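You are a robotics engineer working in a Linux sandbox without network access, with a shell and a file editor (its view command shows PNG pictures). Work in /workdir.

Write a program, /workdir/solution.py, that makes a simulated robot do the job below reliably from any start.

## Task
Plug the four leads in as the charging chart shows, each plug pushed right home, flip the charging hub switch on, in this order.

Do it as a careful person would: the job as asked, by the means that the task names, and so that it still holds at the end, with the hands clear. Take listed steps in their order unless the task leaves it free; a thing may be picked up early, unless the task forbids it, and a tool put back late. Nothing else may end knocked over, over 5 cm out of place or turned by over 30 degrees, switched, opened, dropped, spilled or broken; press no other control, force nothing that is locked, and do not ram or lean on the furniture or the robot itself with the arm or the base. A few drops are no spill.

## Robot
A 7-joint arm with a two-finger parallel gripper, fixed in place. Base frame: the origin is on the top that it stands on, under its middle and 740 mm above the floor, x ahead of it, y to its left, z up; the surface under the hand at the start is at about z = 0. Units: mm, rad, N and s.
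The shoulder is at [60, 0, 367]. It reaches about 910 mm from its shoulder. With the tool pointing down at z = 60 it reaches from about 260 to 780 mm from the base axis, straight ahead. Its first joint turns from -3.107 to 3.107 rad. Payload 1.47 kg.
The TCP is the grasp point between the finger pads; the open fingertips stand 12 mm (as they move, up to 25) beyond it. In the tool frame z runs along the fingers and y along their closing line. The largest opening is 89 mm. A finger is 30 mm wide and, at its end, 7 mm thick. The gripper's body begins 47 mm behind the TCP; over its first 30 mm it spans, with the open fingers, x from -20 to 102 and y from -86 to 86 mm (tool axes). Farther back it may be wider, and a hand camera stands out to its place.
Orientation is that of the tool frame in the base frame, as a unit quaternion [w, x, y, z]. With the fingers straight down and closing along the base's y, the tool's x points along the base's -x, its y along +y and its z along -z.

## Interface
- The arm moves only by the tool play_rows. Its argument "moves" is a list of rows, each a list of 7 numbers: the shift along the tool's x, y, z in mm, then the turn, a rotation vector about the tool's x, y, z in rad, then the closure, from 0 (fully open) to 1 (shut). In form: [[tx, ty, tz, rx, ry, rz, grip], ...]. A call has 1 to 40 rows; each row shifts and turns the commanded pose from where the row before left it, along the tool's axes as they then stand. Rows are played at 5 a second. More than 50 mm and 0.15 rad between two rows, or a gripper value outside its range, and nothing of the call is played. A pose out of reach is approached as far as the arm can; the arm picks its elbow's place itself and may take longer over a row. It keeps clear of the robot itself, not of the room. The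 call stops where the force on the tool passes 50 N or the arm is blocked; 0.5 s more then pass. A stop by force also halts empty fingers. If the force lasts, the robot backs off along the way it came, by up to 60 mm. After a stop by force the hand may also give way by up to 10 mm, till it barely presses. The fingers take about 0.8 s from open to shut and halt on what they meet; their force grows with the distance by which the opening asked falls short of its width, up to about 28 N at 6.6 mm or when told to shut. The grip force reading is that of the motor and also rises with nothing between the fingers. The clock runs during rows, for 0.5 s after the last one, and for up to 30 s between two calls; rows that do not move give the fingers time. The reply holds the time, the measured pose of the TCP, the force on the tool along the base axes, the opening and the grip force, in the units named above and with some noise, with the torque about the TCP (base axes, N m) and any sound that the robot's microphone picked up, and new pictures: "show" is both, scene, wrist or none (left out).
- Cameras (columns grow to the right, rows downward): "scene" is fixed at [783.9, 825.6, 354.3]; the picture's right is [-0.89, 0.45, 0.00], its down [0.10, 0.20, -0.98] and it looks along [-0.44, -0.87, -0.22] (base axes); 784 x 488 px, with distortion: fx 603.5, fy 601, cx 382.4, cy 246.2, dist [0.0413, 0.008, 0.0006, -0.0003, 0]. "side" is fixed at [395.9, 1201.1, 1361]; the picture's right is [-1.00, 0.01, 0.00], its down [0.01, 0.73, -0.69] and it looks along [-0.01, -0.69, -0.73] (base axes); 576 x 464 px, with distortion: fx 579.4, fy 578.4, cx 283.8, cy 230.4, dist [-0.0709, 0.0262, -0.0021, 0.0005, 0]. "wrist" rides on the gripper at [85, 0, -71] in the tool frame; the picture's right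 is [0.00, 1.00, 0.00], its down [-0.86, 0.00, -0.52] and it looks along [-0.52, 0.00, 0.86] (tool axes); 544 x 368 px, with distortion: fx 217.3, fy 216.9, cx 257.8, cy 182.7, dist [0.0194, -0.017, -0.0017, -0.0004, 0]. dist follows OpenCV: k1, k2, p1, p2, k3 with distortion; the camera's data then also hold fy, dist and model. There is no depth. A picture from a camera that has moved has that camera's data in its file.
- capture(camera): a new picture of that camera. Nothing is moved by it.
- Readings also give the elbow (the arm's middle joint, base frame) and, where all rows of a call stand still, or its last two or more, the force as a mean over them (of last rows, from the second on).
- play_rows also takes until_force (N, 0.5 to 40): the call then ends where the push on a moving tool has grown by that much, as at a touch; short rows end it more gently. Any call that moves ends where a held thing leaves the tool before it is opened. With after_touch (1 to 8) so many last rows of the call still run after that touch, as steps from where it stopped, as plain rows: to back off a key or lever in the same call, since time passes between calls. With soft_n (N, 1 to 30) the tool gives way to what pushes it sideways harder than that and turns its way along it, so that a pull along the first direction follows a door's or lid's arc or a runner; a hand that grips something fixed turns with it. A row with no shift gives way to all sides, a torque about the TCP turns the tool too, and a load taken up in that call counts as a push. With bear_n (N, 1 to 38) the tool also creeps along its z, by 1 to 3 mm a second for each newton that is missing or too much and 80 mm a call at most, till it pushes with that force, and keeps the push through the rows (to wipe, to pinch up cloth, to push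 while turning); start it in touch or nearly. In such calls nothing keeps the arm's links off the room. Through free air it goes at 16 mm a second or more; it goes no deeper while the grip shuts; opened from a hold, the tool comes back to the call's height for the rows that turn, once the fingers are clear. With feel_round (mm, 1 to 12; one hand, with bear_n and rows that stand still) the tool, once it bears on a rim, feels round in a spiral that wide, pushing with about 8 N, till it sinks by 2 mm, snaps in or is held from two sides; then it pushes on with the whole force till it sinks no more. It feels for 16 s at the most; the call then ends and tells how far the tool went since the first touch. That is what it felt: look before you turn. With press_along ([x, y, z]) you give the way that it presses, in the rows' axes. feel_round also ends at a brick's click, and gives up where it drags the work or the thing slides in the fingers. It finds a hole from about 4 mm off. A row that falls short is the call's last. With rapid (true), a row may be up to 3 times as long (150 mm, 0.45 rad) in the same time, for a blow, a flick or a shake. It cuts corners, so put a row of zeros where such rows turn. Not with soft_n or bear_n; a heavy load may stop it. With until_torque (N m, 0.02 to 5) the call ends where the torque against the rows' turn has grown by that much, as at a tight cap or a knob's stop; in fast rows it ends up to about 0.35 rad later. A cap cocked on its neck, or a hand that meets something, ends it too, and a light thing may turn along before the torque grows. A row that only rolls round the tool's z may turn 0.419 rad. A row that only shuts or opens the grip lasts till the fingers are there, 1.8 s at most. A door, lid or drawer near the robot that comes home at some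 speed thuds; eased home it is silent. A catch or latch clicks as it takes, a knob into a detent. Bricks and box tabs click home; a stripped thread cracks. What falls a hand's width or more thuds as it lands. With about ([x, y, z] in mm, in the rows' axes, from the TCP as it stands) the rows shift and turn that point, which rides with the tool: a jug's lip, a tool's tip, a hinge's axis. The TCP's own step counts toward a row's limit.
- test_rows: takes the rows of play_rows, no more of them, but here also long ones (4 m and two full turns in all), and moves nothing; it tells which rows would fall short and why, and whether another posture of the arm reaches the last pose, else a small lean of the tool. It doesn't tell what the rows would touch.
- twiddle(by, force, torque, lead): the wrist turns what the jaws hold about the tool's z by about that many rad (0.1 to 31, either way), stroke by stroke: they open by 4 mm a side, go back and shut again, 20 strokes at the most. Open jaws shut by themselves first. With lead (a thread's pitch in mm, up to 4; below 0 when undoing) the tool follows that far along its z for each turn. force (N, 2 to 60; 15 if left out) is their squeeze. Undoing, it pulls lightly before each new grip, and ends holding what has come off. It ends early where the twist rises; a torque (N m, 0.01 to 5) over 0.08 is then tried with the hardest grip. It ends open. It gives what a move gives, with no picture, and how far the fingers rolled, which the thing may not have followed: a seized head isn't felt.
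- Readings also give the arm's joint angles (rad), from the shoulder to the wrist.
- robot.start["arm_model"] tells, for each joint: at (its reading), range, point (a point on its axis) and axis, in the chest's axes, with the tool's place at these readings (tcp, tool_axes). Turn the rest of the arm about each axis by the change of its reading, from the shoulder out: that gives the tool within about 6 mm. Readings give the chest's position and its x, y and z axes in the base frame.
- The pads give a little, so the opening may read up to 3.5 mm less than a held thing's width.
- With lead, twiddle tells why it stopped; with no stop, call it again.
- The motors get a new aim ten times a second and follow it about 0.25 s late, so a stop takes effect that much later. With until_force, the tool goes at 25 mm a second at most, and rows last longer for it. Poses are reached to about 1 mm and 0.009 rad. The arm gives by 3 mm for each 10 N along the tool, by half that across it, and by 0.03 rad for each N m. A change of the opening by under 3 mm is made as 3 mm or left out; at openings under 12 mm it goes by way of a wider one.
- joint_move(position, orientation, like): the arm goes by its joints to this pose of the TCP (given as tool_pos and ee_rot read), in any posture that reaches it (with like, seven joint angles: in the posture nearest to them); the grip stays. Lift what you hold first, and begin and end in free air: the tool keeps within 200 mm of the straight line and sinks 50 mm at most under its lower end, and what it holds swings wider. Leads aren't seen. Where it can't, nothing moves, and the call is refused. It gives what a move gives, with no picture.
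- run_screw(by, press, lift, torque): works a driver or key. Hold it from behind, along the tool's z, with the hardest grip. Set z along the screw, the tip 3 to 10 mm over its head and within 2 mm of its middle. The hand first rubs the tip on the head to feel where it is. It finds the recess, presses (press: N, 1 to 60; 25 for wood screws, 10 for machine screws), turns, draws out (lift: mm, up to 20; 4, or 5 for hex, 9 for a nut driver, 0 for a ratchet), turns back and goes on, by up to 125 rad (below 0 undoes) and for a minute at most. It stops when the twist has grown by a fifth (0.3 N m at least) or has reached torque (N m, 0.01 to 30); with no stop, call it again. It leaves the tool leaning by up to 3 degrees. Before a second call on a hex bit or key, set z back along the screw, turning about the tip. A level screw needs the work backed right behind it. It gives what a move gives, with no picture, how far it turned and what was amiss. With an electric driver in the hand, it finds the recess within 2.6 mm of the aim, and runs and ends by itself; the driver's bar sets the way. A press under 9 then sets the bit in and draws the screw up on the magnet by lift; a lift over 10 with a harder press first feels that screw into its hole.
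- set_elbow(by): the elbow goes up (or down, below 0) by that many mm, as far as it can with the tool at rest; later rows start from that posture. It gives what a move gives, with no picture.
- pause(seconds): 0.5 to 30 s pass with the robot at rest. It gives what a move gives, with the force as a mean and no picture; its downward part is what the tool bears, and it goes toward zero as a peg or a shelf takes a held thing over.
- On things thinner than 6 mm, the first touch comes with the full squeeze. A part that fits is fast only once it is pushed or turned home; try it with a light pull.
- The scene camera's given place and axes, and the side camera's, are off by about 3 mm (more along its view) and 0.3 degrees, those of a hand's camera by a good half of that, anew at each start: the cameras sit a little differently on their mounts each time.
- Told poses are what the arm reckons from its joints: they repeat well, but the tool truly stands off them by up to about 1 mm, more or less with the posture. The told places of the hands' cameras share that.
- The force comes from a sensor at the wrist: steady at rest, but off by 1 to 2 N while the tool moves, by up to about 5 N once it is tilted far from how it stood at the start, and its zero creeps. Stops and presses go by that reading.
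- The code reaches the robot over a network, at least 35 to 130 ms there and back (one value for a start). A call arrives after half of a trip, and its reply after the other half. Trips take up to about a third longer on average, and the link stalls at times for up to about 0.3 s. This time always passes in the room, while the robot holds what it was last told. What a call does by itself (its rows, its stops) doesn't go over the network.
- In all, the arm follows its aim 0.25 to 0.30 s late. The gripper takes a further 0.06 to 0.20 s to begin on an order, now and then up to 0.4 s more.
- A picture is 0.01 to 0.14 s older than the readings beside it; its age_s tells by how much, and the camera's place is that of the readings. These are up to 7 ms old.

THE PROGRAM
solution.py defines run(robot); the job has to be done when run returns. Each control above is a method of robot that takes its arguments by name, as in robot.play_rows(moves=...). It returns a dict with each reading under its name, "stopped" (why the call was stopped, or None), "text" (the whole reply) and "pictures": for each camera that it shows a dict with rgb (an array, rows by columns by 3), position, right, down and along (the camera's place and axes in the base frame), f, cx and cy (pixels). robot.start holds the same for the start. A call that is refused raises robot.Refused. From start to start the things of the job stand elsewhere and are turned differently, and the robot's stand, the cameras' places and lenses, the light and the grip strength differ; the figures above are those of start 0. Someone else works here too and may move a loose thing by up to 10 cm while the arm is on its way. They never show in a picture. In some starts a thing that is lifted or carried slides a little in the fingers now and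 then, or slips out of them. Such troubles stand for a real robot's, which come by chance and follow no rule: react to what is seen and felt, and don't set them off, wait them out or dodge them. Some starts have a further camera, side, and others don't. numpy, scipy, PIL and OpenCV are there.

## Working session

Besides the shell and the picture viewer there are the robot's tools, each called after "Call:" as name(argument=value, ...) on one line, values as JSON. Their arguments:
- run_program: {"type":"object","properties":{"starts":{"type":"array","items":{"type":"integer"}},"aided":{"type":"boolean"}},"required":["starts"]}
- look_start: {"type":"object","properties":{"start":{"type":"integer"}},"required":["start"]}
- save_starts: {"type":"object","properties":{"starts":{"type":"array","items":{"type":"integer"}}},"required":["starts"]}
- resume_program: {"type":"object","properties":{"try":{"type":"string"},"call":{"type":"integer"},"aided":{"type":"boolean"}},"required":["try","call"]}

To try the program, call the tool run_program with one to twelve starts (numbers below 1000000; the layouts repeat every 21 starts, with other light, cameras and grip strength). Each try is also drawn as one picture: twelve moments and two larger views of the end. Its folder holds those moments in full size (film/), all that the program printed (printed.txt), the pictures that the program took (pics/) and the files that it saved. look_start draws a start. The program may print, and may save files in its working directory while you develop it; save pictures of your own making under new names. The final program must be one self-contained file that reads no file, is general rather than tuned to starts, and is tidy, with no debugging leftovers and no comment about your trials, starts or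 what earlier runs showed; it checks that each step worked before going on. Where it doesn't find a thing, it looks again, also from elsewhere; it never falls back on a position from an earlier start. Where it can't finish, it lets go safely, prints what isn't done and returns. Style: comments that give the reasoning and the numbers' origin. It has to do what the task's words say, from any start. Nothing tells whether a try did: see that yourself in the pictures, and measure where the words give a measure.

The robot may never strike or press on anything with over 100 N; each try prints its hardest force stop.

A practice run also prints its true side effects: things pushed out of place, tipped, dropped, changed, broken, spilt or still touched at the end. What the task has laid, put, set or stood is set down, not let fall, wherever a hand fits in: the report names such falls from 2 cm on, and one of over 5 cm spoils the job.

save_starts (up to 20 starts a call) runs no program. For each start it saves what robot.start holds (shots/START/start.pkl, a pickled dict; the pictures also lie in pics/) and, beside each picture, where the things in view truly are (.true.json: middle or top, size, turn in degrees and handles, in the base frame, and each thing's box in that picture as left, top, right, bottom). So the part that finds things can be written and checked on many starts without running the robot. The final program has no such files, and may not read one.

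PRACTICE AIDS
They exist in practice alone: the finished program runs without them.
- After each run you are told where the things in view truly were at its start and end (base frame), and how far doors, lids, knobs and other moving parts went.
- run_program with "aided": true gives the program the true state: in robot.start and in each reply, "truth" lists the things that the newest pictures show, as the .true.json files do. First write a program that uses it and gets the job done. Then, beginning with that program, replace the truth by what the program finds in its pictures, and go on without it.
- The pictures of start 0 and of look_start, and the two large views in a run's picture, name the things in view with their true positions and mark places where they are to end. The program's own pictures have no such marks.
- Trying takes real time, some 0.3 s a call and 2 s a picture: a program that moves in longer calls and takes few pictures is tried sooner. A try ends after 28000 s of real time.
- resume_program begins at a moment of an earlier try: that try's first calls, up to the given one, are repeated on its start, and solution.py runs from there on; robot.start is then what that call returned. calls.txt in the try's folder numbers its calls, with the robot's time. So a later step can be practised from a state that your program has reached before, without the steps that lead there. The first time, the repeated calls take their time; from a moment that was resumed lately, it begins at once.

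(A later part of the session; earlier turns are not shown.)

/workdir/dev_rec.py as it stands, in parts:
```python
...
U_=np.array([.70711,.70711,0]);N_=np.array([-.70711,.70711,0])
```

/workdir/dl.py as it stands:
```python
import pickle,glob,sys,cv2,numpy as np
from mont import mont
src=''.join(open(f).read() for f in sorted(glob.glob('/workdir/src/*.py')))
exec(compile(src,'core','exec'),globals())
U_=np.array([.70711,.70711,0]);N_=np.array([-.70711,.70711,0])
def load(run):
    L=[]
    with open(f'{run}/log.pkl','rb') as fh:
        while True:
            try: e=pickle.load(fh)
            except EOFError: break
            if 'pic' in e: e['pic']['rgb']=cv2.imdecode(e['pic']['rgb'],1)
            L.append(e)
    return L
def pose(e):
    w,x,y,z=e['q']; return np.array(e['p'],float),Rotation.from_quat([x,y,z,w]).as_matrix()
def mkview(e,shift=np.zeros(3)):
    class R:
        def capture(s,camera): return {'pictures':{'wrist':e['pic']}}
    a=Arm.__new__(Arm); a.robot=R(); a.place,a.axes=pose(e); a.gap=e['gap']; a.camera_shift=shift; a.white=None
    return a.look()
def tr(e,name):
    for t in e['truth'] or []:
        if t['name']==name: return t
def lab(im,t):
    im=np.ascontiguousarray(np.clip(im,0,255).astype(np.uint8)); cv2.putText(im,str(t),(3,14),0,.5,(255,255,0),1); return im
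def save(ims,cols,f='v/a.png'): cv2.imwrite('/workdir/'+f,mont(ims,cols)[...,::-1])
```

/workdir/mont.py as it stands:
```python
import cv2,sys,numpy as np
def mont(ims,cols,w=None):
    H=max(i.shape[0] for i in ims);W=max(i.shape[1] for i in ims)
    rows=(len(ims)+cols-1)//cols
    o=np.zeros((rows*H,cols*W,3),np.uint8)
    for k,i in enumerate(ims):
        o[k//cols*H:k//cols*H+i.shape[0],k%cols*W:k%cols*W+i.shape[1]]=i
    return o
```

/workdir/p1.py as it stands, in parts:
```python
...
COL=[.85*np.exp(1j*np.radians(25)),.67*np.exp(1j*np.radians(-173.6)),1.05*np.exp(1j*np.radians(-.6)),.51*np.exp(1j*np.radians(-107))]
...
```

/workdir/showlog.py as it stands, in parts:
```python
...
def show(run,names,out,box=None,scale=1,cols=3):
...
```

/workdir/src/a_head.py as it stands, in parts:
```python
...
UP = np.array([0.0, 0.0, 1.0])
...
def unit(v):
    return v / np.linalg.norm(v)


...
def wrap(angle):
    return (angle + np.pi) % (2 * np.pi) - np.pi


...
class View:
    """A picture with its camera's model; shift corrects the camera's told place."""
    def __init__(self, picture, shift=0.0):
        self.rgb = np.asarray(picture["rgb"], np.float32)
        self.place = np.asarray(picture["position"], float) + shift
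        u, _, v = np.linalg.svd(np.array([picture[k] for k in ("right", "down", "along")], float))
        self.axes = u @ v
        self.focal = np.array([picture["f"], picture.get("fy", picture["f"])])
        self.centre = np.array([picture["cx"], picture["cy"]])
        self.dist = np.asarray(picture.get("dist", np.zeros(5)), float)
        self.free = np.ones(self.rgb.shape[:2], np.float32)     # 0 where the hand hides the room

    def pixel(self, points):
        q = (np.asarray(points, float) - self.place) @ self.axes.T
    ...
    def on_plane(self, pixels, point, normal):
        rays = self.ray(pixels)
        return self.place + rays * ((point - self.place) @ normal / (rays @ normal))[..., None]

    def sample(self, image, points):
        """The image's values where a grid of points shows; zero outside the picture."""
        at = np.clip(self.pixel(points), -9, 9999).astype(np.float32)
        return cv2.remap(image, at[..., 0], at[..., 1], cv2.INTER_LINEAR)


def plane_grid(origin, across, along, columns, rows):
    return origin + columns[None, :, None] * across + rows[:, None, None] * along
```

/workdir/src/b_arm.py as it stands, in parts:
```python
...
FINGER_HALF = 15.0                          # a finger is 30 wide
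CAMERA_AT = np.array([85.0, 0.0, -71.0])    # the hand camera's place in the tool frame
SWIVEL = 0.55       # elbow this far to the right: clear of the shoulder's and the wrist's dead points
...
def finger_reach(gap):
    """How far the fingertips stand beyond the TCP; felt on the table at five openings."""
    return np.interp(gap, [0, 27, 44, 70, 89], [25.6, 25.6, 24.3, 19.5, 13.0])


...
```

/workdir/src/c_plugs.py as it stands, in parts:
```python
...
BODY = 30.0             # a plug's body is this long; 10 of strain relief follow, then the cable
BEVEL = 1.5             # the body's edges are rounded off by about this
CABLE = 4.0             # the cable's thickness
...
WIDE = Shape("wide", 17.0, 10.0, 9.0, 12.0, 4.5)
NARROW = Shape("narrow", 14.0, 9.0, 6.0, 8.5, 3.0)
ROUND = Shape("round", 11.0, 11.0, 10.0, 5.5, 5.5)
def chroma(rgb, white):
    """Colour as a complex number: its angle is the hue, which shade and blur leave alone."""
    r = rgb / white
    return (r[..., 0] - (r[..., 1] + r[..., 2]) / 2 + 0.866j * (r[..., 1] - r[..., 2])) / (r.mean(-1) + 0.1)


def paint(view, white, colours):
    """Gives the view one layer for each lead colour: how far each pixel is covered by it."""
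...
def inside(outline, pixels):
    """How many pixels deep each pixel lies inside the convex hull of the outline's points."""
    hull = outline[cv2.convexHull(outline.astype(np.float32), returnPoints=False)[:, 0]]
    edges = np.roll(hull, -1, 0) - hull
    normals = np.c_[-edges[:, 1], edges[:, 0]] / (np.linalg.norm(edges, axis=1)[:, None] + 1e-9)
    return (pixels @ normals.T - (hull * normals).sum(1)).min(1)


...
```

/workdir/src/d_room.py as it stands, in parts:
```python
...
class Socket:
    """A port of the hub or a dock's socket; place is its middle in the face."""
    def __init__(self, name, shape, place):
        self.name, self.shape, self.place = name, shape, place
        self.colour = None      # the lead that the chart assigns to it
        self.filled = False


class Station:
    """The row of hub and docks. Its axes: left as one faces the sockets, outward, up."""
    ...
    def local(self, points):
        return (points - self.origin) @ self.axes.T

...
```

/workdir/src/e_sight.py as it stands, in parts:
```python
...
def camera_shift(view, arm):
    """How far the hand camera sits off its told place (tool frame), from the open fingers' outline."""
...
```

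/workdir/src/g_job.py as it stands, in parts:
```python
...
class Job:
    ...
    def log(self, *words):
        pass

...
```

```bash
cd /workdir; sed -i 's/^BEVEL = 1.5 /BEVEL = 1.7 /' src/c_plugs.py; sed -i 's/CAMERA_AT = np.array(\[85.0, 0.0, -71.0\])/CAMERA_AT = np.array([85.0, 0.0, -70.0])/' src/b_arm.py
cat >> src/e_sight.py <<'E'


# ---------------------------------------------------------------- hub, docks and chart in pictures

HUB_HALF, HUB_DEPTH, HUB_TOP = 93.0, 64.0, 50.0
PORTS_AT = np.array([60.0, 20.0, -20.0, -60.0])     # ports 1 to 4, to the left of the face's middle
SOCKET_HEIGHT = 29.5                                # of ports and docks' sockets alike
SWITCH_AT = np.array([-60.0, -46.0, 59.0])          # the rocker's top, in the station's axes


def table_colour(view):
    """The table fills most of the picture's upper half whenever the hand looks down at it."""
    return np.median(view.rgb[:view.rgb.shape[0] // 2].reshape(-1, 3), 0)


def spot_hub(view):
    """The station's rough pose from the hub: a dark box with a red rocker near one end. None if not seen."""
    white = table_colour(view)
    tint = chroma(cv2.GaussianBlur(view.rgb, (0, 0), 0.7), white)
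    red = (np.abs(np.angle(tint)) < 0.25) & (np.abs(tint) > 0.45) & (view.free > 0)
    dark = np.clip((0.6 - (view.rgb / white).max(2)) / 0.15, 0, 1).astype(np.float32)
    inner = np.stack(np.meshgrid(np.linspace(-85, 85, 18), np.linspace(-57, -7, 6), [HUB_TOP]), -1).reshape(-1, 3)
    outer = np.array([[x, y, z] for x in (-112, 112) for y in (-50, -35, -20) for z in (25, HUB_TOP)]
                     + [[x, y, z] for x in np.linspace(-80, 80, 9) for y, z in ((-78, HUB_TOP), (32, 0))])
    best, found = 0.62, None
    count, labels = cv2.connectedComponents(cv2.morphologyEx(red.astype(np.uint8), cv2.MORPH_OPEN, np.ones((4, 4))))
    for pixel in ndimage.center_of_mass(red, labels, range(1, count)):
        rocker = view.on_plane(pixel[::-1], SWITCH_AT[2] * UP, UP)
        for yaw in np.radians(np.arange(0, 360, 1.5)):
            station = Station(np.zeros(3), yaw)
            station.origin = rocker - SWITCH_AT @ station.axes
            shades = []
            for points in (inner, outer):
                points = (points @ station.axes + station.origin)[None]
                seen = view.sample(view.free, points)
                shades.append((view.sample(dark, points) * seen).sum() / max(seen.sum(), 0.7 * seen.size))
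            if shades[0] - shades[1] > best:
                best, found = shades[0] - shades[1], station
    return found


def face_picture(view, station, middle, half_width, half_height, cell=0.25):
    """A patch of the row's face as one who stands before it sees it: grey values and their places."""
    grid = plane_grid(middle, -station.left, -UP, np.arange(-half_width, half_width + cell / 2, cell),
                      np.arange(-half_height, half_height + cell / 2, cell))
    return view.sample(view.rgb.max(2), grid), grid


def socket_response(grey, shape, cell=0.25):
    """How much each place of a face picture looks like a socket: a dark hole, in a bright rim or wall."""
    x, y = np.abs(np.meshgrid(np.arange(-10, 10 + cell / 2, cell), np.arange(-7, 7 + cell / 2, cell)))
    if shape is WIDE:       # the rim of a port measures 14.2 by 6.8
        depth = np.minimum(6.7 - x, 3.0 - y)
        plus, minus = np.abs(depth) < 0.55, (np.abs(depth) > 1.2) & (depth > -2.4)
    else:                   # a dock's slot measures 10 by 4, its round hole 6.5 across
        depth = 3.25 - np.hypot(x, y) if shape.round else np.minimum(5 - x, 2 - y)
        plus, minus = (depth < -0.2) & (depth > -2.2), depth > 0.2
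    kernel = (plus / plus.sum() - minus / minus.sum()).astype(np.float32)
    return cv2.filter2D(np.log(grey + 12), -1, kernel, borderType=cv2.BORDER_REPLICATE)


def uncluttered(view, grid, reach):
    """1 where neither the hand nor a lead hides the face within reach cells."""
    clear = view.sample(view.free * (view.leads < 0.5), grid) > 0.5
    return ndimage.minimum_filter(clear, 2 * reach + 1)


def spot_socket(view, station, socket, reach):
    """Where a socket shows within reach of its reckoned place, as a point of the face; None if it doesn't."""
    grey, grid = face_picture(view, station, socket.place, reach + 10, reach + 7)
    response = socket_response(grey, socket.shape)[28:-28, 40:-40]
    peak = np.unravel_index(response.argmax(), response.shape)
    on_edge = min(peak) == 0 or max(peak) == len(response) - 1
    return None if on_edge or response[peak] < (0.08 if socket.shape is WIDE else 0.4) else grid[28:-28, 40:-40][peak]


def measure_hub(view, station):
    """The station's pose from the row of ports, whose spacing gives the distance. None if they don't show."""
    best, rough = 0.0, None
    for out, swing in itertools.product(np.arange(-12, 13, 3), np.radians(np.arange(-6, 6.1, 2))):
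        trial = Station(station.at(0, out, 0), station.yaw + swing)
        grey, grid = face_picture(view, trial, trial.at(0, 0, SOCKET_HEIGHT), 85, 15, 0.5)
        response = np.minimum(socket_response(grey, WIDE, 0.5), 0.3)[14:-14]
        together = sum(response[:, 80 * k + 20:80 * k + 81] for k in range(4))
        if together.max() > best:
            row, column = np.unravel_index(together.argmax(), together.shape)
            best, rough = together.max(), Station(grid[row + 14, column + 140] - SOCKET_HEIGHT * UP, trial.yaw)
    if rough is None:
        return None
    seen = [(left, spot_socket(view, rough, Socket("", WIDE, rough.at(left, 0, SOCKET_HEIGHT)), 2.5)) for left in PORTS_AT]
    seen = [(left, view.pixel(point)) for left, point in seen if point is not None]
    if len(seen) < 3:
        return None

    def misses(v):
        trial = Station(v[:3], v[3])
        shown = [view.pixel(trial.at(left, 0, SOCKET_HEIGHT)) - pixel for left, pixel in seen]
        return np.r_[np.ravel(shown), 0.3 * v[2]]      # the hub stands on the table, at about z = 0

    fit = least_squares(misses, np.r_[rough.origin, rough.yaw], loss="soft_l1", f_scale=0.4, x_scale=[1, 1, 1, 0.01])
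    return Station(fit.x[:3], fit.x[3]) if abs(fit.x[2]) < 5 and np.median(np.abs(fit.fun)) < 0.6 else None


def lettering(grey):
    """A line of dark text, cut out and brought to one size, for comparing names."""
    paper = cv2.morphologyEx(grey, cv2.MORPH_CLOSE, np.ones((len(grey) // 2 | 1,) * 2))
    ink = 1 - grey / np.maximum(paper, 1)
    spans = []
    for axis, share in ((1, 0.45), (0, 0.35)):
        profile = ndimage.gaussian_filter1d(ink.mean(axis), 1.0)
        marked = np.nonzero(profile > share * np.percentile(profile, 90))[0]
        if not len(marked):
            return np.zeros(1200)
        spans.append(slice(marked[0], marked[-1] + 1))
        ink = ink[spans[0]] if axis else ink[:, spans[1]]
    ink = cv2.GaussianBlur(cv2.resize(ink, (100, 12), interpolation=cv2.INTER_AREA), (0, 0), 0.9)
    ink = (ink - ink.mean(1, keepdims=True)).ravel()
    return ink / (np.linalg.norm(ink) + 1e-9)


def spot_docks(view, station):
    """The docks' sockets in a picture of the row: dark holes in a white face, each with a name below."""
    middle = station.at(station.local(view.place)[0], 0, SOCKET_HEIGHT)
    grey, grid = face_picture(view, station, middle, 170, 16, 0.5)
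    responses = [socket_response(grey, shape, 0.5) for shape in (NARROW, ROUND)]
    wall = cv2.medianBlur(np.clip(grey, 0, 255).astype(np.uint8), 41)
    best = np.max(responses, 0) * uncluttered(view, grid, 5) * (wall > 0.45 * table_colour(view).mean())
    best *= (np.abs(station.local(grid)[..., 0]) > HUB_HALF + 30) & (np.abs(grid[..., 2] - middle[2]) < 7)
    docks = []
    for peak in map(tuple, np.argwhere((best == ndimage.maximum_filter(best, 81)) & (best > 0.55))):
        dock = Socket("dock", (NARROW, ROUND)[int(responses[1][peak] > responses[0][peak])], grid[peak])
        place = spot_socket(view, station, dock, 2)
        sides = view.sample(view.rgb.max(2), (grid[peak] + np.outer([-30, -20, -12, 12, 20, 30], station.left))[None])
        if place is not None and np.median(np.abs(sides / wall[peak] - 1)) < 0.25:
            dock.place = place
            dock.label = lettering(face_picture(view, station, place - 17.5 * UP, 39, 7.5)[0])
            docks.append(dock)
    return docks


def meeting_point(sightings):
    """The point nearest to rays, each given by a camera's place and a point on it."""
    planes = [np.eye(3) - np.outer(*[unit(point - camera)] * 2) for camera, point in sightings]
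    return np.linalg.solve(sum(planes), sum(plane @ camera for plane, (camera, _) in zip(planes, sightings)))


def read_chart(view, white):
    """The chart's rows from the top, each as (the bar's colour, the dock's name). None if it is not all seen."""
    tint = chroma(cv2.GaussianBlur(view.rgb, (0, 0), 0.6), white)
    vivid = ((np.abs(tint) > 0.27) & (view.free > 0) & ((view.rgb / white).max(2) > 0.3)).astype(np.uint8)
    lines = np.zeros_like(vivid)
    for rise in range(-6, 7):
        stroke = cv2.line(np.zeros((13, 51), np.uint8), (0, 6 - rise), (50, 6 + rise), 1)
        lines |= cv2.morphologyEx(vivid, cv2.MORPH_OPEN, stroke)
    count, labels = cv2.connectedComponents(lines)
    bars = []
    for label in range(1, count):
        rows, columns = np.nonzero(labels == label)
        length = np.ptp(columns)
        if length > 55 and len(rows) < length ** 2 / 8:
            ends = np.array([columns.max(), columns.min()], float)     # the hand camera shows the chart upside down
            colour = tint[rows, columns]
            bars.append((np.c_[ends, np.polyval(np.polyfit(columns, rows, 1), ends)],
                         colour[np.abs(colour) >= np.percentile(np.abs(colour), 70)].mean()))
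    bars.sort(key=lambda bar: -bar[0][:, 1].mean())
    sheet = np.array([[x, row] for row in range(4) for x in (0, 1)], np.float32)   # bars run from x = 0 to 1
    for group in itertools.combinations(bars[:12], 4):
        ends = np.concatenate([bar[0] for bar in group])
        to_picture = cv2.findHomography(sheet, ends)[0]
        hues = [abs(np.angle(a[1] / b[1])) for a, b in itertools.combinations(group, 2)]
        if to_picture is None or min(hues) < 0.25 or np.abs(cv2.perspectiveTransform(sheet[None], to_picture) - ends).max() > 4:
            continue
        rows = []
        for row, (_, colour) in enumerate(group):   # the name stands in a box at the bar's right end
            box = np.stack(np.meshgrid(np.linspace(1.04, 1.79, 240), row + np.linspace(-0.27, 0.27, 44)), -1)
            at = cv2.perspectiveTransform(box, to_picture).astype(np.float32)
            if cv2.remap(view.free, at, None, cv2.INTER_NEAREST).mean() > 0.97:
                rows.append((colour, lettering(cv2.remap(view.rgb.mean(2), at, None, cv2.INTER_CUBIC))))
        if len(rows) == 4:
            return rows
    return None
E
python3 - <<'E'
s=open('/workdir/src/b_arm.py').read()
open('/workdir/src/b_arm.py','w').write(s)
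s=open('/workdir/src/a_head.py').read()
s=s.replace("     # 0 where the hand hides the room\n","     # 0 where the hand hides the room\n        self.leads = np.zeros_like(self.free)                   # 1 where a lead shows; see paint\n")
open('/workdir/src/a_head.py','w').write(s)
s=open('/workdir/src/d_room.py').read()
s=s.replace("        self.colour = None      # the lead that the chart assigns to it\n","        self.label = None       # a dock's name, as a picture\n        self.colour = None      # the lead that the chart assigns to it\n")
open('/workdir/src/d_room.py','w').write(s)
E
cat > p8.py <<'E'
from p1 import *
import json
np.set_printoptions(suppress=True,linewidth=170,precision=1)
def startview(s):
    d=pickle.load(open(f'shots/{s}/start.pkl','rb')); e=dict(pic=d['pictures']['wrist'],p=d['tool_pos'],q=d['ee_rot'],gap=d['finger_gap'])
    class A: pass
    a=A(); a.place,a.axes=pose(e); a.gap=e['gap']; sh=camera_shift(View(e['pic']),a); return mkview(e,sh),sh
def swof(s):
    for f in glob.glob(f'shots/{s}/pics/*.true.json'):
        T=json.load(open(f)); T=T if isinstance(T,list) else T['things']
        for t in T:
            if 'switch' in t['name']: return np.r_[t['centre'][:2],0]
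if __name__=='__main__':
  o=[]
  for s in range(40):
    v,sh=startview(s); st=spot_hub(v); T=Station(swof(s)+60*U_+46*N_,-np.pi/4)
    o.append('-' if st is None else f"{np.linalg.norm(st.origin-T.origin):.0f}/{np.degrees(wrap(st.yaw-T.yaw)):.0f}")
  print(*o); ims=[]
  for s in (4,5,11,13,14,1,6,19):
    _,sh=startview(s); V={e['tag']:mkview(e,sh) for e in load(f'runs/006_start{s}')}; T=Station(swof(s)+60*U_+46*N_,-np.pi/4); w=table_colour(V['s0'])
    f=lambda st:None if st is None else np.r_[T.local(st.origin),np.degrees(wrap(st.yaw-T.yaw))]
    st=spot_hub(V['over']); m=measure_hub(V['h1'],st or T); rows=read_chart(V['chart'],w)
    print(s,f(st),f(m),f(measure_hub(V['h3'],T)),rows and [(round(np.degrees(np.angle(c))),round(float(abs(c)),2)) for c,_ in rows])
    for v in V.values(): paint(v,w,COL)
    for k in ('dL','dL2','dR','dR2'):
        if k in V: print('    ',k,*[f"{d.shape.name[0]}{T.local(d.place)}{np.array([d.label@n for _,n in rows or []])*10}" for d in spot_docks(V[k],m or T)])
E
python3 p8.py
```

```text
3/0 - 10/-9 4/0 4/-5 4/-5 6/-2 8/-2 4/-2 3/-5 - 16/3 - 8/-9 - 6/-5 2/0 - - - 4/0 6/-5 10/-9 8/-6 16/-12 - - 4/0 5/-5 4/0 3/2 - 10/-11 - - 4/2 11/-9 4/0 5/2 4/0
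4 [-2.2  2.2  0.   1.5] [-0.4  0.2 -1.  -0.2] [-0.7  0.2 -0.9 -0.1] [(25, 0.75), (-174, 0.6), (-1, 0.96), (-107, 0.51)]
     dR r[-225.     1.    28.5][ 0.6 -0.7  0.   4.7] n[-335.     1.4   28.5][ 1.9  1.8  5.2 -0.7]
     dR2 n[-335.9    1.5   27.7][ 2.2  1.8  4.9 -0.8] r[-225.2    1.1   27.5][ 0.8 -0.7 -0.1  4.5]
5 [-2.7  2.6  0.   1.5] [-0.2  0.6 -0.1  0.2] [-0.2  2.3 -0.8  0.2] [(25, 0.72), (-173, 0.62), (-1, 0.96), (-107, 0.51)]
     dR r[-225.7   -0.3   27.6][ 0.2 -1.5 -0.   3.9] n[-336.9   -0.7   27.1][ 1.6  0.5  4.3 -0.2]
     dR2 r[-225.7   -0.3   27.6][ 0.1 -1.5  0.5  4.8] n[-336.4   -0.7   27.6][ 1.7  0.4  4.3 -0.2]
11 [ 2.   0.6  0.  -3. ] [-1.2  0.7 -1.3 -0.3] [-1.3  2.  -1.1 -0.2] [(23, 0.74), (-173, 0.61), (-2, 0.94), (-107, 0.51)]
     dL n[223.8  -0.4  27.4][ 5.2  0.1  0.8 -0.8] r[334.3  -0.9  27.4][ 1.5  4.2  2.2 -0.1]
     dL2 r[334.2  -0.9  28.7][ 1.3  4.2  1.6 -0.3] n[223.9  -0.4  28.7][ 6.8  0.7  1.3 -0.1]
13 [-0.   2.7  0.   0. ] [-0.1  0.4 -1.3 -0.4] [-0.6  1.5 -0.5 -0.2] [(24, 0.65), (-173, 0.58), (-2, 0.88), (-107, 0.49)]
     dL n[224.1  -1.2  26.4][ 3.8  0.6  0.8 -1.3] r[335.6  -2.   26.4][ 1.4  4.2  2.  -0.5]
     dL2 n[224.3  -1.2  26.9][ 4.1 -0.5  0.5 -1.3] r[336.   -2.   26.9][1.  4.6 1.5 0.3]
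     dR r[-225.6    2.1   29.9][-0.7 -0.6 -1.4  0.1] n[-334.1    2.9   30.2][ 1.2  1.8  4.9 -1.1]
     dR2 n[-333.6    2.9   29.9][ 0.9  2.2  5.8 -0.9] r[-225.6    2.1   29.7][-0.9 -0.9 -1.3  0.1]
14 [ 2.9 -2.6  0.  -4.5] [-0.6  0.1 -0.5 -0.2] [-1.1  0.5 -0.7  0. ] [(24, 0.68), (-174, 0.57), (-1, 0.89), (-107, 0.5)]
     dL n[223.9  -0.6  28.3][ 4.9  0.2  1.4 -0.7] r[334.4  -1.   28.3][ 1.3  4.4  1.8 -0.6]
     dL2 r[334.7  -1.   28.5][1.3 3.6 1.2 0.4] n[224.   -0.6  28.5][ 6.2  0.4  1.9 -0.1]
     dR r[-225.3    0.9   29. ][ 0.1 -0.7  0.   5.3] n[-335.1    1.3   29.3][ 1.9  1.7  4.5 -0.9]
     dR2 r[-225.4    0.9   29. ][ 0.1 -0.6  0.3  5.5] n[-334.9    1.3   29.3][ 2.6  1.8  5.2 -0.8]
1 [ 6.3 -8.4  0.  -9. ] [-0.2  0.6 -0.4  0.1] [-0.2  1.1 -0.3 -0. ] [(25, 0.72), (-173, 0.6), (-1, 0.95), (-106, 0.51)]
     dL n[224.4   1.   27.1][ 4.7  0.2  0.6 -1.2] r[335.1   1.2  26.9][1.5 3.4 1.7 0.8]
     dL2 r[334.3   1.2  28.9][1.3 4.9 1.6 0.2] n[224.5   1.   28.9][ 5.6  0.2  0.6 -0.5]
     dR r[-225.     0.3   28.9][ 0.1 -1.1 -0.3  4.2] n[-335.5    0.1   28.9][ 2.3  1.7  4.6 -0.3]
     dR2 r[-224.9    0.3   27.6][ 0.5 -0.4 -0.1  4.6] n[-336.4    0.1   27.4][ 2.   1.6  4.9 -0.5]
6 [ 3.4 -2.6  0.  -4.5] [-0.1  0.8 -0.2 -0.2] [-0.2  1.  -0.1 -0.2] [(25, 0.74), (-173, 0.62), (-1, 0.99), (-107, 0.52)]
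     dL r[334.7  -0.3  27.5][ 1.3  3.5  1.2 -2.5] n[224.2   0.   27.8][ 5.  -0.5  0.9 -0.9]
     dL2 r[335.2  -0.3  28.3][ 1.4  4.4  1.6 -2.7] n[224.4   0.   28.5][ 6.6  0.3  0.9 -1.3]
     dR r[-225.9    1.6   30.3][ 0.6 -0.9 -0.3  2.4] n[-335.1    1.9   30.3][ 2.   1.1  4.6 -1.8]
     dR2 r[-225.8    1.6   30. ][ 0.7 -0.6 -0.2  2. ] n[-334.8    1.9   30. ][ 2.1  1.1  4.6 -1.5]
19 [ 5.3 -7.5  0.  -9. ] [-1.4  0.3 -0.5 -0. ] [-1.7  0.8 -0.8 -0.1] [(24, 0.69), (-174, 0.57), (-1, 0.88), (-108, 0.49)]
     dL r[333.4   0.2  28.7][ 1.3  4.1  1.8 -0.7] n[223.7   0.2  29. ][ 4.7  0.4  1.1 -1. ]
     dL2 n[223.9   0.2  29. ][ 4.9 -0.   1.1 -0.6] r[333.2   0.2  28.7][1.5 4.3 1.6 0.3]
```

```bash
cd /workdir; cat > p9.py <<'E'
import dl
from p8 import *
ims=[]; old=dl.lettering
def spy(g):
    r=old(g); a=cv2.resize(g,(300,56)); b=cv2.resize(128+r.reshape(12,100)*1500,(300,36),interpolation=cv2.INTER_NEAREST); ims.append(np.dstack([np.r_[a,b]]*3).clip(0,255).astype(np.uint8)); return r
dl.lettering=spy
for s in (13,6,1):
    _,sh=startview(s); V={e['tag']:mkview(e,sh) for e in load(f'runs/006_start{s}')}; T=Station(swof(s)+60*U_+46*N_,-np.pi/4); w=table_colour(V['s0'])
    read_chart(V['chart'],w)
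    for v in V.values(): paint(v,w,COL)
    for k in ('dL','dR'): spot_docks(V[k],T)
save(ims,4)
E
python3 p9.py
```

```text
(no output)
```

View /workdir/v/a.png

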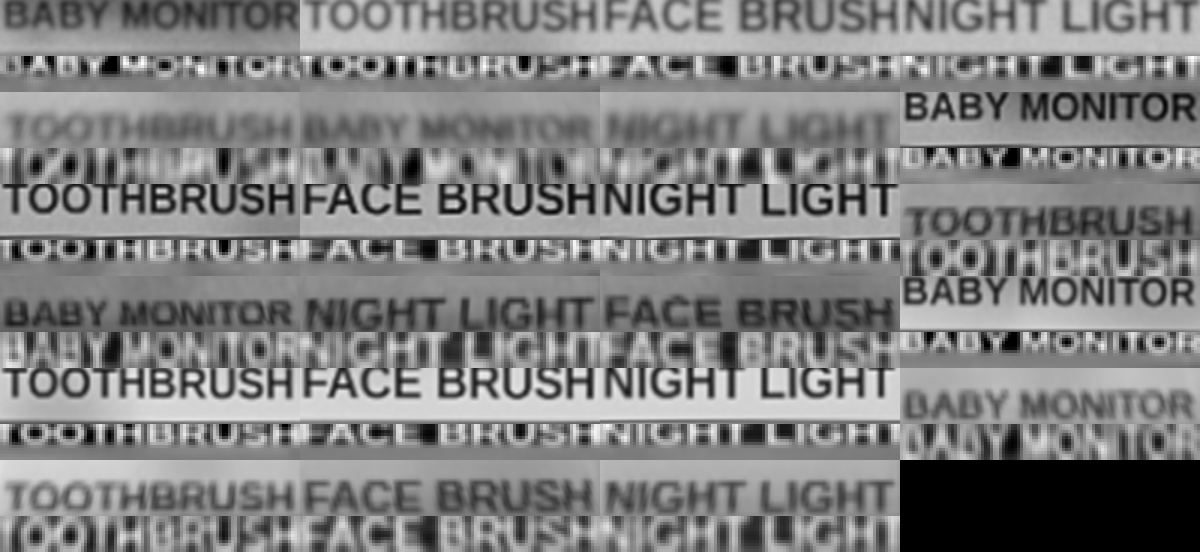

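```bash
cd /workdir; python3 - <<'E'
s=open('src/e_sight.py').read()
s=s.replace("np.linspace(1.04, 1.79, 240), row + np.linspace(-0.27, 0.27, 44)","np.linspace(1.03, 1.8, 240), row + np.linspace(-0.38, 0.16, 44)")
s=s.replace("place - 17.5 * UP, 39, 7.5","place - 20.5 * UP, 39, 6.5")
a=s.index("    best, found = 0.62, None"); b=s.index("def face_picture")
s=s[:a]+'''
    def posed(rocker, yaw):
        return Station(rocker - SWITCH_AT @ Station(rocker, yaw).axes, yaw)

    def darkness(station, points):
        points = (points @ station.axes + station.origin)[None]
        seen = view.sample(view.free, points)
        return (view.sample(dark, points) * seen).sum() / max(seen.sum(), 0.7 * seen.size)

    best, found = 0.62, None
    yaws = np.radians(np.arange(0, 360, 1.5))
    count, labels = cv2.connectedComponents(cv2.morphologyEx(red.astype(np.uint8), cv2.MORPH_OPEN, np.ones((4, 4))))
    for pixel in ndimage.center_of_mass(red, labels, range(1, count)):
        rocker = view.on_plane(pixel[::-1], SWITCH_AT[2] * UP, UP)
        scores = np.array([darkness(posed(rocker, yaw), inner) - darkness(posed(rocker, yaw), outer) for yaw in yaws])
        if scores.max() > best:
            best = scores.max()
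            found = posed(rocker, np.angle(np.exp(1j * yaws) @ np.maximum(scores - best + 0.06, 0)))
    return found


'''+s[b:]
s=s.replace("np.linspace(-85, 85, 18), np.linspace(-57, -7, 6)","np.linspace(-87, 87, 18), np.linspace(-61, -3, 7)").replace("((-78, HUB_TOP), (32, 0))","((-72, HUB_TOP), (-78, HUB_TOP), (24, 0))")
s=s.replace("np.radians(np.arange(-6, 6.1, 2))","np.radians(np.arange(-9, 9.1, 3))")
open('src/e_sight.py','w').write(s)
E
python3 p8.py | cut -c1-130 | grep -v "^     d[LR]2" | sed 's/\[(2.*//'
```

```text
2/-3 - 11/-9 4/-4 2/-3 5/-5 6/-6 7/-5 4/-5 7/-7 - - - - - 3/-2 7/-6 - - - - 5/-3 - 9/-7 - - - 1/-2 4/-3 5/-6 - - 11/-11 - - - - - 
4 None [-0.4  0.1 -1.1 -0.4] [-0.7  0.2 -0.9 -0.1] 
     dR n[-334.4    2.5   29.4][ 0.6  1.2  6.  -0. ] r[-225.1    1.7   29.1][-0.3 -0.7 -0.4  9.2]
5 None [-0.2  0.4 -0.3  0.2] [-0.2  2.3 -0.8  0.2] 
     dR r[-225.6   -0.6   27.5][-0.7 -1.  -1.1  7.6] n[-337.1   -1.1   27. ][1.  1.7 7.1 0.1]
11 None [-1.3  0.4 -1.6 -0.2] [-1.3  2.  -1.1 -0.2] 
     dL r[334.4  -1.1  27.4][0.9 6.3 2.6 0.1] n[223.6  -0.6  27.4][6.4 1.3 2.5 0.2]
13 [ 3.  -1.6  0.  -4. ] [-0.1  0.4 -1.3 -0.4] [-0.6  1.5 -0.5 -0.2] 
     dL r[335.5  -1.8  26.4][-0.3  3.8  1.4 -0.4] n[224.3  -1.1  26.7][4.6 1.4 2.8 0.2]
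     dR r[-225.5    1.9   29.9][-0.8 -1.3 -0.5  8.9]
14 [ 2.7 -2.3  0.  -4.2] [-0.4  0.  -0.5 -0.2] [-1.1  0.5 -0.7  0. ] 
     dL r[334.6  -1.3  28. ][ 0.   5.1  1.8 -0.9] n[223.8  -0.8  28.2][ 5.4  1.5  2.9 -0.5]
     dR n[-334.9    1.4   29.2][ 0.2  1.4  4.6 -0.5] r[-225.4    0.9   29.2][-0.9 -1.4 -1.7  0.3]
1 [ 4.8 -5.6  0.  -6.6] [-0.3  0.7 -0.3  0.1] [-0.2  1.1 -0.3 -0. ] 
     dL n[224.5   1.   27. ][ 6.2  1.4  2.4 -0.1] r[335.    1.1  26.7][0.3 6.1 2.5 0.5]
     dR r[-225.2    0.5   29. ][-0.9 -0.5 -1.   6.8] n[-335.4    0.4   29.2][ 1.2  1.5  7.2 -0. ]
6 [ 1.9 -0.3  0.  -2.5] [-0.1  1.  -0.1 -0.3] [-0.2  1.  -0.1 -0.2] 
     dL n[224.1  -0.3  27.6][ 5.8  1.   2.2 -0.2] r[335.1  -0.9  27.4][ 1.   5.9  2.2 -1.2]
     dR n[-334.5    2.9   31.1][ 0.1  1.2  5.2 -0.4] r[-226.     2.3   30.9][-0.6 -0.6 -1.2  7.5]
19 None [-1.6  0.1 -0.6  0.3] [-1.7  0.8 -0.8 -0.1] 
     dL r[333.    1.5  29.7][ 0.1  4.   1.1 -0.8] n[224.    1.   29.7][ 5.   1.2  2.3 -0. ]
```

```bash
cd /workdir; python3 - <<'E'
s=open('src/e_sight.py').read()
a=s.index("def spot_hub"); b=s.index("def face_picture")
s=s[:a]+'''def spot_hub(view):
    """The station's rough pose from the hub: a dark box with a red rocker near one end. None if not seen."""
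    white = table_colour(view)
    tint = chroma(cv2.GaussianBlur(view.rgb, (0, 0), 0.7), white)
    red = (np.abs(np.angle(tint)) < 0.25) & (np.abs(tint) > 0.45) & (view.free > 0)
    dark = np.maximum(np.clip((0.55 - (view.rgb / white).max(2)) / 0.15, 0, 1), red)[::2, ::2]
    corners = np.array(list(itertools.product((-HUB_HALF, HUB_HALF), (-HUB_DEPTH, 0), (0, HUB_TOP))))
    pixels = np.argwhere(view.free[::2, ::2] > 0)
    dark, pixels = dark[tuple(pixels.T)], 2.0 * pixels[:, ::-1]

    def depth(v, chosen):
        station = Station(np.r_[v[:2], 0], v[2])
        return inside(view.pixel(corners @ station.axes + station.origin), pixels[chosen])

    def contrast(v, chosen):
        deep = depth(v, chosen)
        within, around = dark[chosen][deep > 0], dark[chosen][(deep < 0) & (deep > -8)]
        return within.mean() - around.mean() if min(len(within), len(around)) > 60 else 0.0

    best, found = 0.5, None
    count, labels = cv2.connectedComponents(cv2.morphologyEx(red.astype(np.uint8), cv2.MORPH_OPEN, np.ones((4, 4))))
    for pixel in ndimage.center_of_mass(red, labels, range(1, count)):
        rocker = view.on_plane(pixel[::-1], SWITCH_AT[2] * UP, UP)
        near = np.linalg.norm(view.on_plane(pixels, 25 * UP, UP) - rocker, axis=1) < 240
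        guesses = [np.r_[(rocker - SWITCH_AT @ Station(rocker, yaw).axes)[:2], yaw] for yaw in np.arange(48) * np.pi / 24]
        guess = max(guesses, key=lambda v: contrast(v, near))
        near = np.abs(depth(guess, np.s_[:])) < 14
        if contrast(guess, near) < 0.3:
            continue
        v = least_squares(lambda v: 0.5 + 0.5 * np.tanh(depth(v, near) / 2) - dark[near], guess, x_scale=[1, 1, 0.01]).x
        if contrast(v, np.s_[:]) > best and np.linalg.norm(v[:2] - guess[:2]) < 20:
            best, found = contrast(v, np.s_[:]), Station(np.r_[v[:2], 0], v[2])
    return found


'''+s[b:]
a=s.index("def lettering"); b=s.index("def spot_docks")
s=s[:a]+'''def ink(grey):
    """How much darker than its paper each pixel of a line of text is."""
    paper = cv2.morphologyEx(grey, cv2.MORPH_CLOSE, np.ones((len(grey) // 2 | 1,) * 2))
    return 1 - grey / np.maximum(paper, 1)


def cut_out(text):
    spans = []
    for axis, share in ((1, 0.45), (0, 0.35)):
        profile = ndimage.gaussian_filter1d(text.mean(axis), 1.0)
        marked = np.nonzero(profile >= share * np.percentile(profile, 90))[0]
        spans.append(slice(marked[0], marked[-1] + 1))
    return text[tuple(spans)]


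def likeness(name, label):
    """How well a name from the chart matches a dock's label, on which names are 66 to 78 wide."""
    def strokes(text):      # without what is the same all along a line, such as the dock's lower edge
        return cv2.GaussianBlur(text, (0, 0), 1.5) - cv2.blur(text, (41, 1))

    return max(cv2.matchTemplate(strokes(label), strokes(cv2.resize(name, (2 * width, 2 * height), interpolation=cv2.INTER_AREA)),
                                 cv2.TM_CCOEFF_NORMED).max() for width in range(66, 79) for height in (7, 8, 10))


'''+s[b:]
s=s.replace("lettering(face_picture(view, station, place - 20.5 * UP, 39, 6.5)[0])","ink(face_picture(view, station, place - 19 * UP, 42, 10, 0.5)[0])")
s=s.replace("lettering(cv2.remap(view.rgb.mean(2), at, None, cv2.INTER_CUBIC))","cut_out(ink(cv2.remap(view.rgb.mean(2), at, None, cv2.INTER_CUBIC)))")
open('src/e_sight.py','w').write(s)
E
sed -i 's/d.label@n for/likeness(n,d.label) for/' p8.py; time python3 p8.py | cut -c1-130 | grep -v "^     d[LR]2" | sed 's/\[(2.*//'
```

```text
5/1 11/1 5/2 6/0 7/-0 6/1 2/-0 3/1 5/0 9/2 14/2 6/-3 - 5/0 16/-5 8/1 6/0 11/1 12/1 14/2 11/0 8/1 7/2 6/2 12/2 - - 9/0 6/-0 7/-0 20
4 [ -4.5 -13.6   0.    1.6] [-0.5  0.3 -1.1 -0.3] [-0.7  0.2 -0.9 -0.1] 
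     dR r[-225.2    1.3   28.7][2.4 2.8 3.3 8.5] n[-334.9    1.8   28.7][3.3 3.7 8.5 2.6]
5 [-4.7 -5.1  0.   3.1] [-0.2  0.2 -0.3  0.2] [-0.2  2.3 -0.8  0.2] 
     dR r[-225.7   -0.6   27.2][2.1 3.2 3.2 8.4] n[-337.2   -1.    27. ][3.7 3.9 8.6 2.7]
11 [-3.4 -8.8  0.   1.2] [-1.3  0.5 -1.5 -0.3] [-1.3  2.  -1.1 -0.2] 
     dL r[334.3  -1.   27.2][2.8 8.5 4.5 3.3] n[223.8  -0.5  27.5][8.2 3.  3.5 3.1]
13 [-3.9 -3.3  0.   0.5] [-0.1  0.4 -1.3 -0.3] [-0.6  1.5 -0.5 -0.2] 
     dL r[335.4  -1.4  26.7][3.5 7.7 4.8 3. ] n[224.2  -0.8  26.9][7.6 2.4 3.4 3.9]
     dR r[-225.6    1.7   29.7][2.4 2.5 3.4 8.4] n[-334.3    2.3   29.7][4.2 3.3 7.9 3.3]
14 [-3.  -3.9  0.   0.8] [-0.6  0.2 -0.5 -0.2] [-1.1  0.5 -0.7  0. ] 
     dL n[223.9  -0.6  28.3][8.3 2.8 3.2 2.4] r[334.4  -1.   28.3][3.1 7.8 4.8 2.7]
     dR n[-334.9    1.4   29.3][3.5 3.2 7.9 2.7] r[-225.4    1.    29.3][2.4 2.5 3.5 8.3]
1 [-2.5 -4.7  0.   0.9] [-0.2  0.7 -0.2 -0. ] [-0.2  1.1 -0.3 -0. ] 
     dL n[224.3   0.6  26.8][8.1 2.2 3.4 3. ] r[335.3   0.6  26.3][2.9 8.5 4.3 2.9]
     dR n[-335.1    0.9   29.5][3.6 3.6 8.6 2.7] r[-225.1    0.8   29.3][2.1 2.8 3.2 8.6]
6 [-11.6  -2.4   0.    1. ] [-0.1  1.1 -0.  -0.2] [-0.2  1.  -0.1 -0.2] 
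     dL r[334.6  -0.2  27.7][3.1 7.8 4.3 2.8] n[224.1   0.2  28. ][8.2 2.4 3.3 3.3]
     dR r[-225.9    1.9   30.5][2.3 2.8 3.4 8.6] n[-334.9    2.3   30.7][3.2 3.8 8.3 2.6]
19 [ -4.  -10.9   0.    0.5] [-1.5  0.1 -0.5  0.2] [-1.7  0.8 -0.8 -0.1] 
     dL r[333.1   1.3  29.5][3.1 8.3 4.5 3. ] n[224.1   0.9  29.5][7.6 2.9 2.9 3.3]
real	0m27.532s
user	0m27.593s
sys	0m0.156s
```

```bash
cd /workdir; python3 - <<'E'
s=open('src/e_sight.py').read()
a=s.index("def face_picture"); b=s.index("def measure_hub")
s=s[:a]+'''def face_picture(view, station, middle, half_width, half_height, cell=0.25):
    """A patch of the row's face as one who stands before it sees it: grey values, where they count, their places."""
    grid = plane_grid(middle, -station.left, -UP, np.arange(-half_width, half_width + cell / 2, cell),
                      np.arange(-half_height, half_height + cell / 2, cell))
    return view.sample(view.rgb.max(2), grid), view.sample(view.free * (view.leads < 0.7), grid), grid


def socket_response(grey, clear, shape, cell=0.25):
    """How much each place of a face picture looks like a socket: a dark hole, in a bright rim or wall."""
    x, y = np.abs(np.meshgrid(np.arange(-10, 10 + cell / 2, cell), np.arange(-7, 7 + cell / 2, cell)))
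    if shape is WIDE:       # the rim of a port measures 14.2 by 6.8
        depth = np.minimum(6.7 - x, 3.0 - y)
        parts = np.abs(depth) < 0.55, (np.abs(depth) > 1.2) & (depth > -2.4)
    else:                   # a dock's slot measures 10 by 4, its round hole 6.5 across
        depth = 3.25 - np.hypot(x, y) if shape.round else np.minimum(5 - x, 2 - y)
        parts = (depth < -0.2) & (depth > -2.2), depth > 0.2
    kernels = [(part / part.sum()).astype(np.float32) for part in parts]
    shares = [cv2.filter2D(clear, -1, kernel) for kernel in kernels]
    bright, dark = (cv2.filter2D(np.log(grey + 12) * clear, -1, kernel) / (share + 1e-6)
                    for kernel, share in zip(kernels, shares))
    return (bright - dark) * (np.minimum(*shares) > 0.6)


def spot_socket(view, station, socket, reach):
    """Where a socket shows within reach of its reckoned place, as a point of the face; None if it doesn't."""
    grey, clear, grid = face_picture(view, station, socket.place, reach + 10, reach + 7)
    response = socket_response(grey, clear, socket.shape)[28:-28, 40:-40]
    row, column = np.unravel_index(response.argmax(), response.shape)
    around = response[max(row - 1, 0):row + 2, max(column - 1, 0):column + 2]
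    if around.size < 9 or around.min() < (0.06 if socket.shape is WIDE else 0.3):
        return None
    return grid[row + 28, column + 40]


'''+s[b:]
s=s.replace('''np.arange(-12, 13, 3), np.radians(np.arange(-9, 9.1, 3))''','np.arange(-21, 22, 3), np.radians(np.arange(-6, 6.1, 2))')
s=s.replace('''        grey, grid = face_picture(view, trial, trial.at(0, 0, SOCKET_HEIGHT), 85, 15, 0.5)
        response = np.minimum(socket_response(grey, WIDE, 0.5), 0.3)[14:-14]
        together = sum(response[:, 80 * k + 20:80 * k + 81] for k in range(4))''','''        grey, clear, grid = face_picture(view, trial, trial.at(0, 0, SOCKET_HEIGHT), 95, 12, 0.5)
        response = np.minimum(socket_response(grey, clear, WIDE, 0.5), 0.3)[14:-14]
        together = sum(response[:, 80 * k + 20:80 * k + 121] for k in range(4))''')
s=s.replace('''    grey, grid = face_picture(view, station, middle, 170, 16, 0.5)
    responses = [socket_response(grey, shape, 0.5)''','''    grey, clear, grid = face_picture(view, station, middle, 170, 16, 0.5)
    responses = [socket_response(grey, clear, shape, 0.5)''').replace("np.max(responses, 0) * uncluttered(view, grid, 5) * ","np.max(responses, 0) * ")
open('src/e_sight.py','w').write(s)
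E
cat > p10.py <<'E'
from p8 import *
ims=[]
for s in (0,1,4,11,13,19):
    L=load(f'runs/008_start{s}'); w=table_colour(mkview(L[0])); T=Station(swof(s)+60*U_+46*N_,-np.pi/4); o=[]
    for e in L:
        if e['tag']!='ready': continue
        c,n,hp,ha=e['extra']['held']; v=mkview(e,e['extra']['shift']); paint(v,w,COL); sh={'wide':WIDE,'narrow':NARROW,'round':ROUND}[n]
        S=Socket('',sh,T.at(60-40*c if n=='wide' else (225,335,-335,-225)[c],0,29.5)); p=spot_socket(v,T,S,5)
        o.append(f"{n[0]}{c}"+('None' if p is None else str(((p-S.place)@T.axes.T)[::2])))
        g,cl,grid=face_picture(v,T,S.place,16,14,1/6); im=np.dstack([g*255/np.percentile(g[cl>.5],98)]*3); im[...,2]*=.4+.6*cl; im=np.ascontiguousarray(im.clip(0,255).astype(np.uint8))
        if p is not None: cv2.drawMarker(im,tuple(int(x) for x in np.array([96,84])-6*((p-S.place)@T.axes.T)[::2]),(255,0,0),0,8)
        ims.append(lab(im,f'{s} {n[0]}{c}'))
    print(s,*o)
save(ims,8)
E
python3 p10.py;  python3 p8.py | grep -v "^  " | sed 's/\[(2.*//' | tail -8
```

```text
0 w1[-0.3 -2.8] w2[ 0. -3.] n2[ 0.7 -2.5] w0[ 0.  -3.5] n0[ 0.  -3.5] r3[ 0.5 -2. ] w3[ 0. -3.]
1 w1[-0.5 -0.5] r1[-0.5 -0.5] w0[-0.3 -0.2]
4 w2[ 0.3 -1. ] n2[ 0.  -1.5]
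11 w2[-1.2 -2.8] r3[-0.5 -2. ] w3[-1.  -2.2] r1[-1.  -2.5] w1[-1.2 -2.2]
13 w1[1.7 4.8] w3None
19 r3[-1. -2.] w3[-1.5 -1.8]
4 [ -4.5 -13.6   0.    1.6] [-0.5  0.1 -1.1 -0.4] [-0.7  0.2 -0.9 -0.1] 
5 [-4.7 -5.1  0.   3.1] [-0.3  0.5 -0.2  0.2] [-0.2  2.3 -0.8  0.2] 
11 [-3.4 -8.8  0.   1.2] [-1.3  0.7 -1.4 -0.3] [-1.3  2.  -1.1 -0.2] 
13 [-3.9 -3.3  0.   0.5] [-0.1  0.4 -1.3 -0.3] [-0.5  1.2 -0.8 -0.2] 
14 [-3.  -3.9  0.   0.8] [-0.6  0.2 -0.5 -0.2] [-1.1  0.5 -0.7  0. ] 
1 [-2.5 -4.7  0.   0.9] [-0.2  0.7 -0.2 -0. ] [-0.2  1.1 -0.3 -0. ] 
6 [-11.6  -2.4   0.    1. ] [-0.1  0.9 -0.1 -0.2] [-0.2  1.  -0.1 -0.2] 
19 [ -4.  -10.9   0.    0.5] [-1.5  0.1 -0.5  0.2] [-1.7  0.8 -0.8 -0.1] 
```

View /workdir/v/a.png

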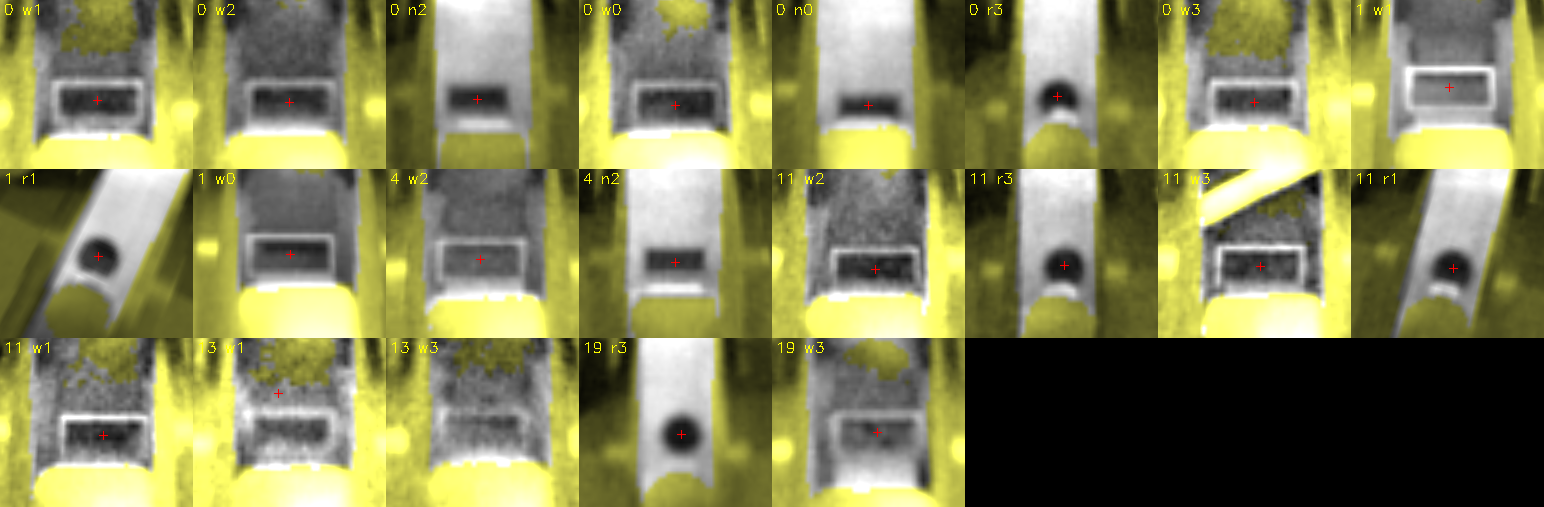

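```bash
cd /workdir; cat > p11.py <<'E'
from p8 import *
np.set_printoptions(precision=2)
off=lambda e:(np.array(e['pic']['position'])-pose(e)[0])@pose(e)[1]
print('start',np.mean([off((lambda d:dict(pic=d['pictures']['wrist'],p=d['tool_pos'],q=d['ee_rot']))(pickle.load(open(f'shots/{s}/start.pkl','rb')))) for s in range(40)],0))
for r in ('006_start11','008_start11','008_start0'):
    L=load('runs/'+r); print(r,np.mean([off(e) for e in L],0),np.std([off(e) for e in L],0), np.mean([np.array([e['pic'][k] for k in('right','down','along')])@pose(e)[1] for e in L],0).ravel())
# the fingers in later pictures, against the start's calibration
class A: pass
import dl
for s in (0,1,4,11,13,19):
    L=load(f'runs/008_start{s}'); o=[]
    for e in L:
        if e['tag'] in('hover2','lifted') and len(o)<4:
            v=mkview(e,e['extra']['shift']); P,R=v.tool; g=ndimage.gaussian_filter(v.rgb.mean(2),.5); d=[]
            for sd in(-1,1):
                x,y=v.pixel(P+R@[15,sd*(e['gap']/2+3.5),finger_reach(e['gap'])]); t=np.arange(-8,8,.1); pr=np.gradient(ndimage.map_coordinates(g,[y+t,x+0*t])); d.append(t[pr.argmin()])
            o.append((e['gap'],round(float(np.mean(d)),1)))
    print(s,L[0]['extra']['shift'],o)
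E
python3 p11.py
```

```text
start [ 85.1    0.03 -69.91]
006_start11 [ 85.06   0.09 -69.97] [0.24 0.21 0.25] [ 0.    1.   -0.   -0.86  0.   -0.52 -0.52  0.    0.86]
008_start11 [ 84.97   0.22 -70.04] [0.38 0.29 0.22] [ 0.    1.   -0.   -0.86  0.   -0.52 -0.52  0.    0.86]
008_start0 [ 84.89  -0.05 -69.76] [0.44 0.32 0.2 ] [-0.    1.    0.   -0.86 -0.   -0.52 -0.52 -0.    0.86]
0 [-1.2  -0.17  0.67] [(26.3, 0.7), (16.6, 0.0), (25.9, 0.3), (16.6, -1.2)]
1 [1.7  0.52 0.74] [(26.6, 1.1), (17.3, 0.5), (25.9, -0.2), (10.8, 0.2)]
4 [-2.23  0.51 -0.4 ] [(27.1, 1.0), (16.8, 0.3), (25.9, 0.5), (13.9, -0.1)]
11 [-2.68 -1.62  4.21] [(26.6, 1.0), (16.9, 0.3), (25.9, -0.5), (10.8, 0.2)]
13 [ 0.38  0.66 -0.54] [(27.4, -0.2), (16.7, -0.7), (25.8, -0.7), (17.1, -0.5)]
19 [ 0.78 -0.8  -0.92] [(26.9, 0.7), (10.9, 0.5), (19.5, -0.1), (17.3, 0.3)]
```

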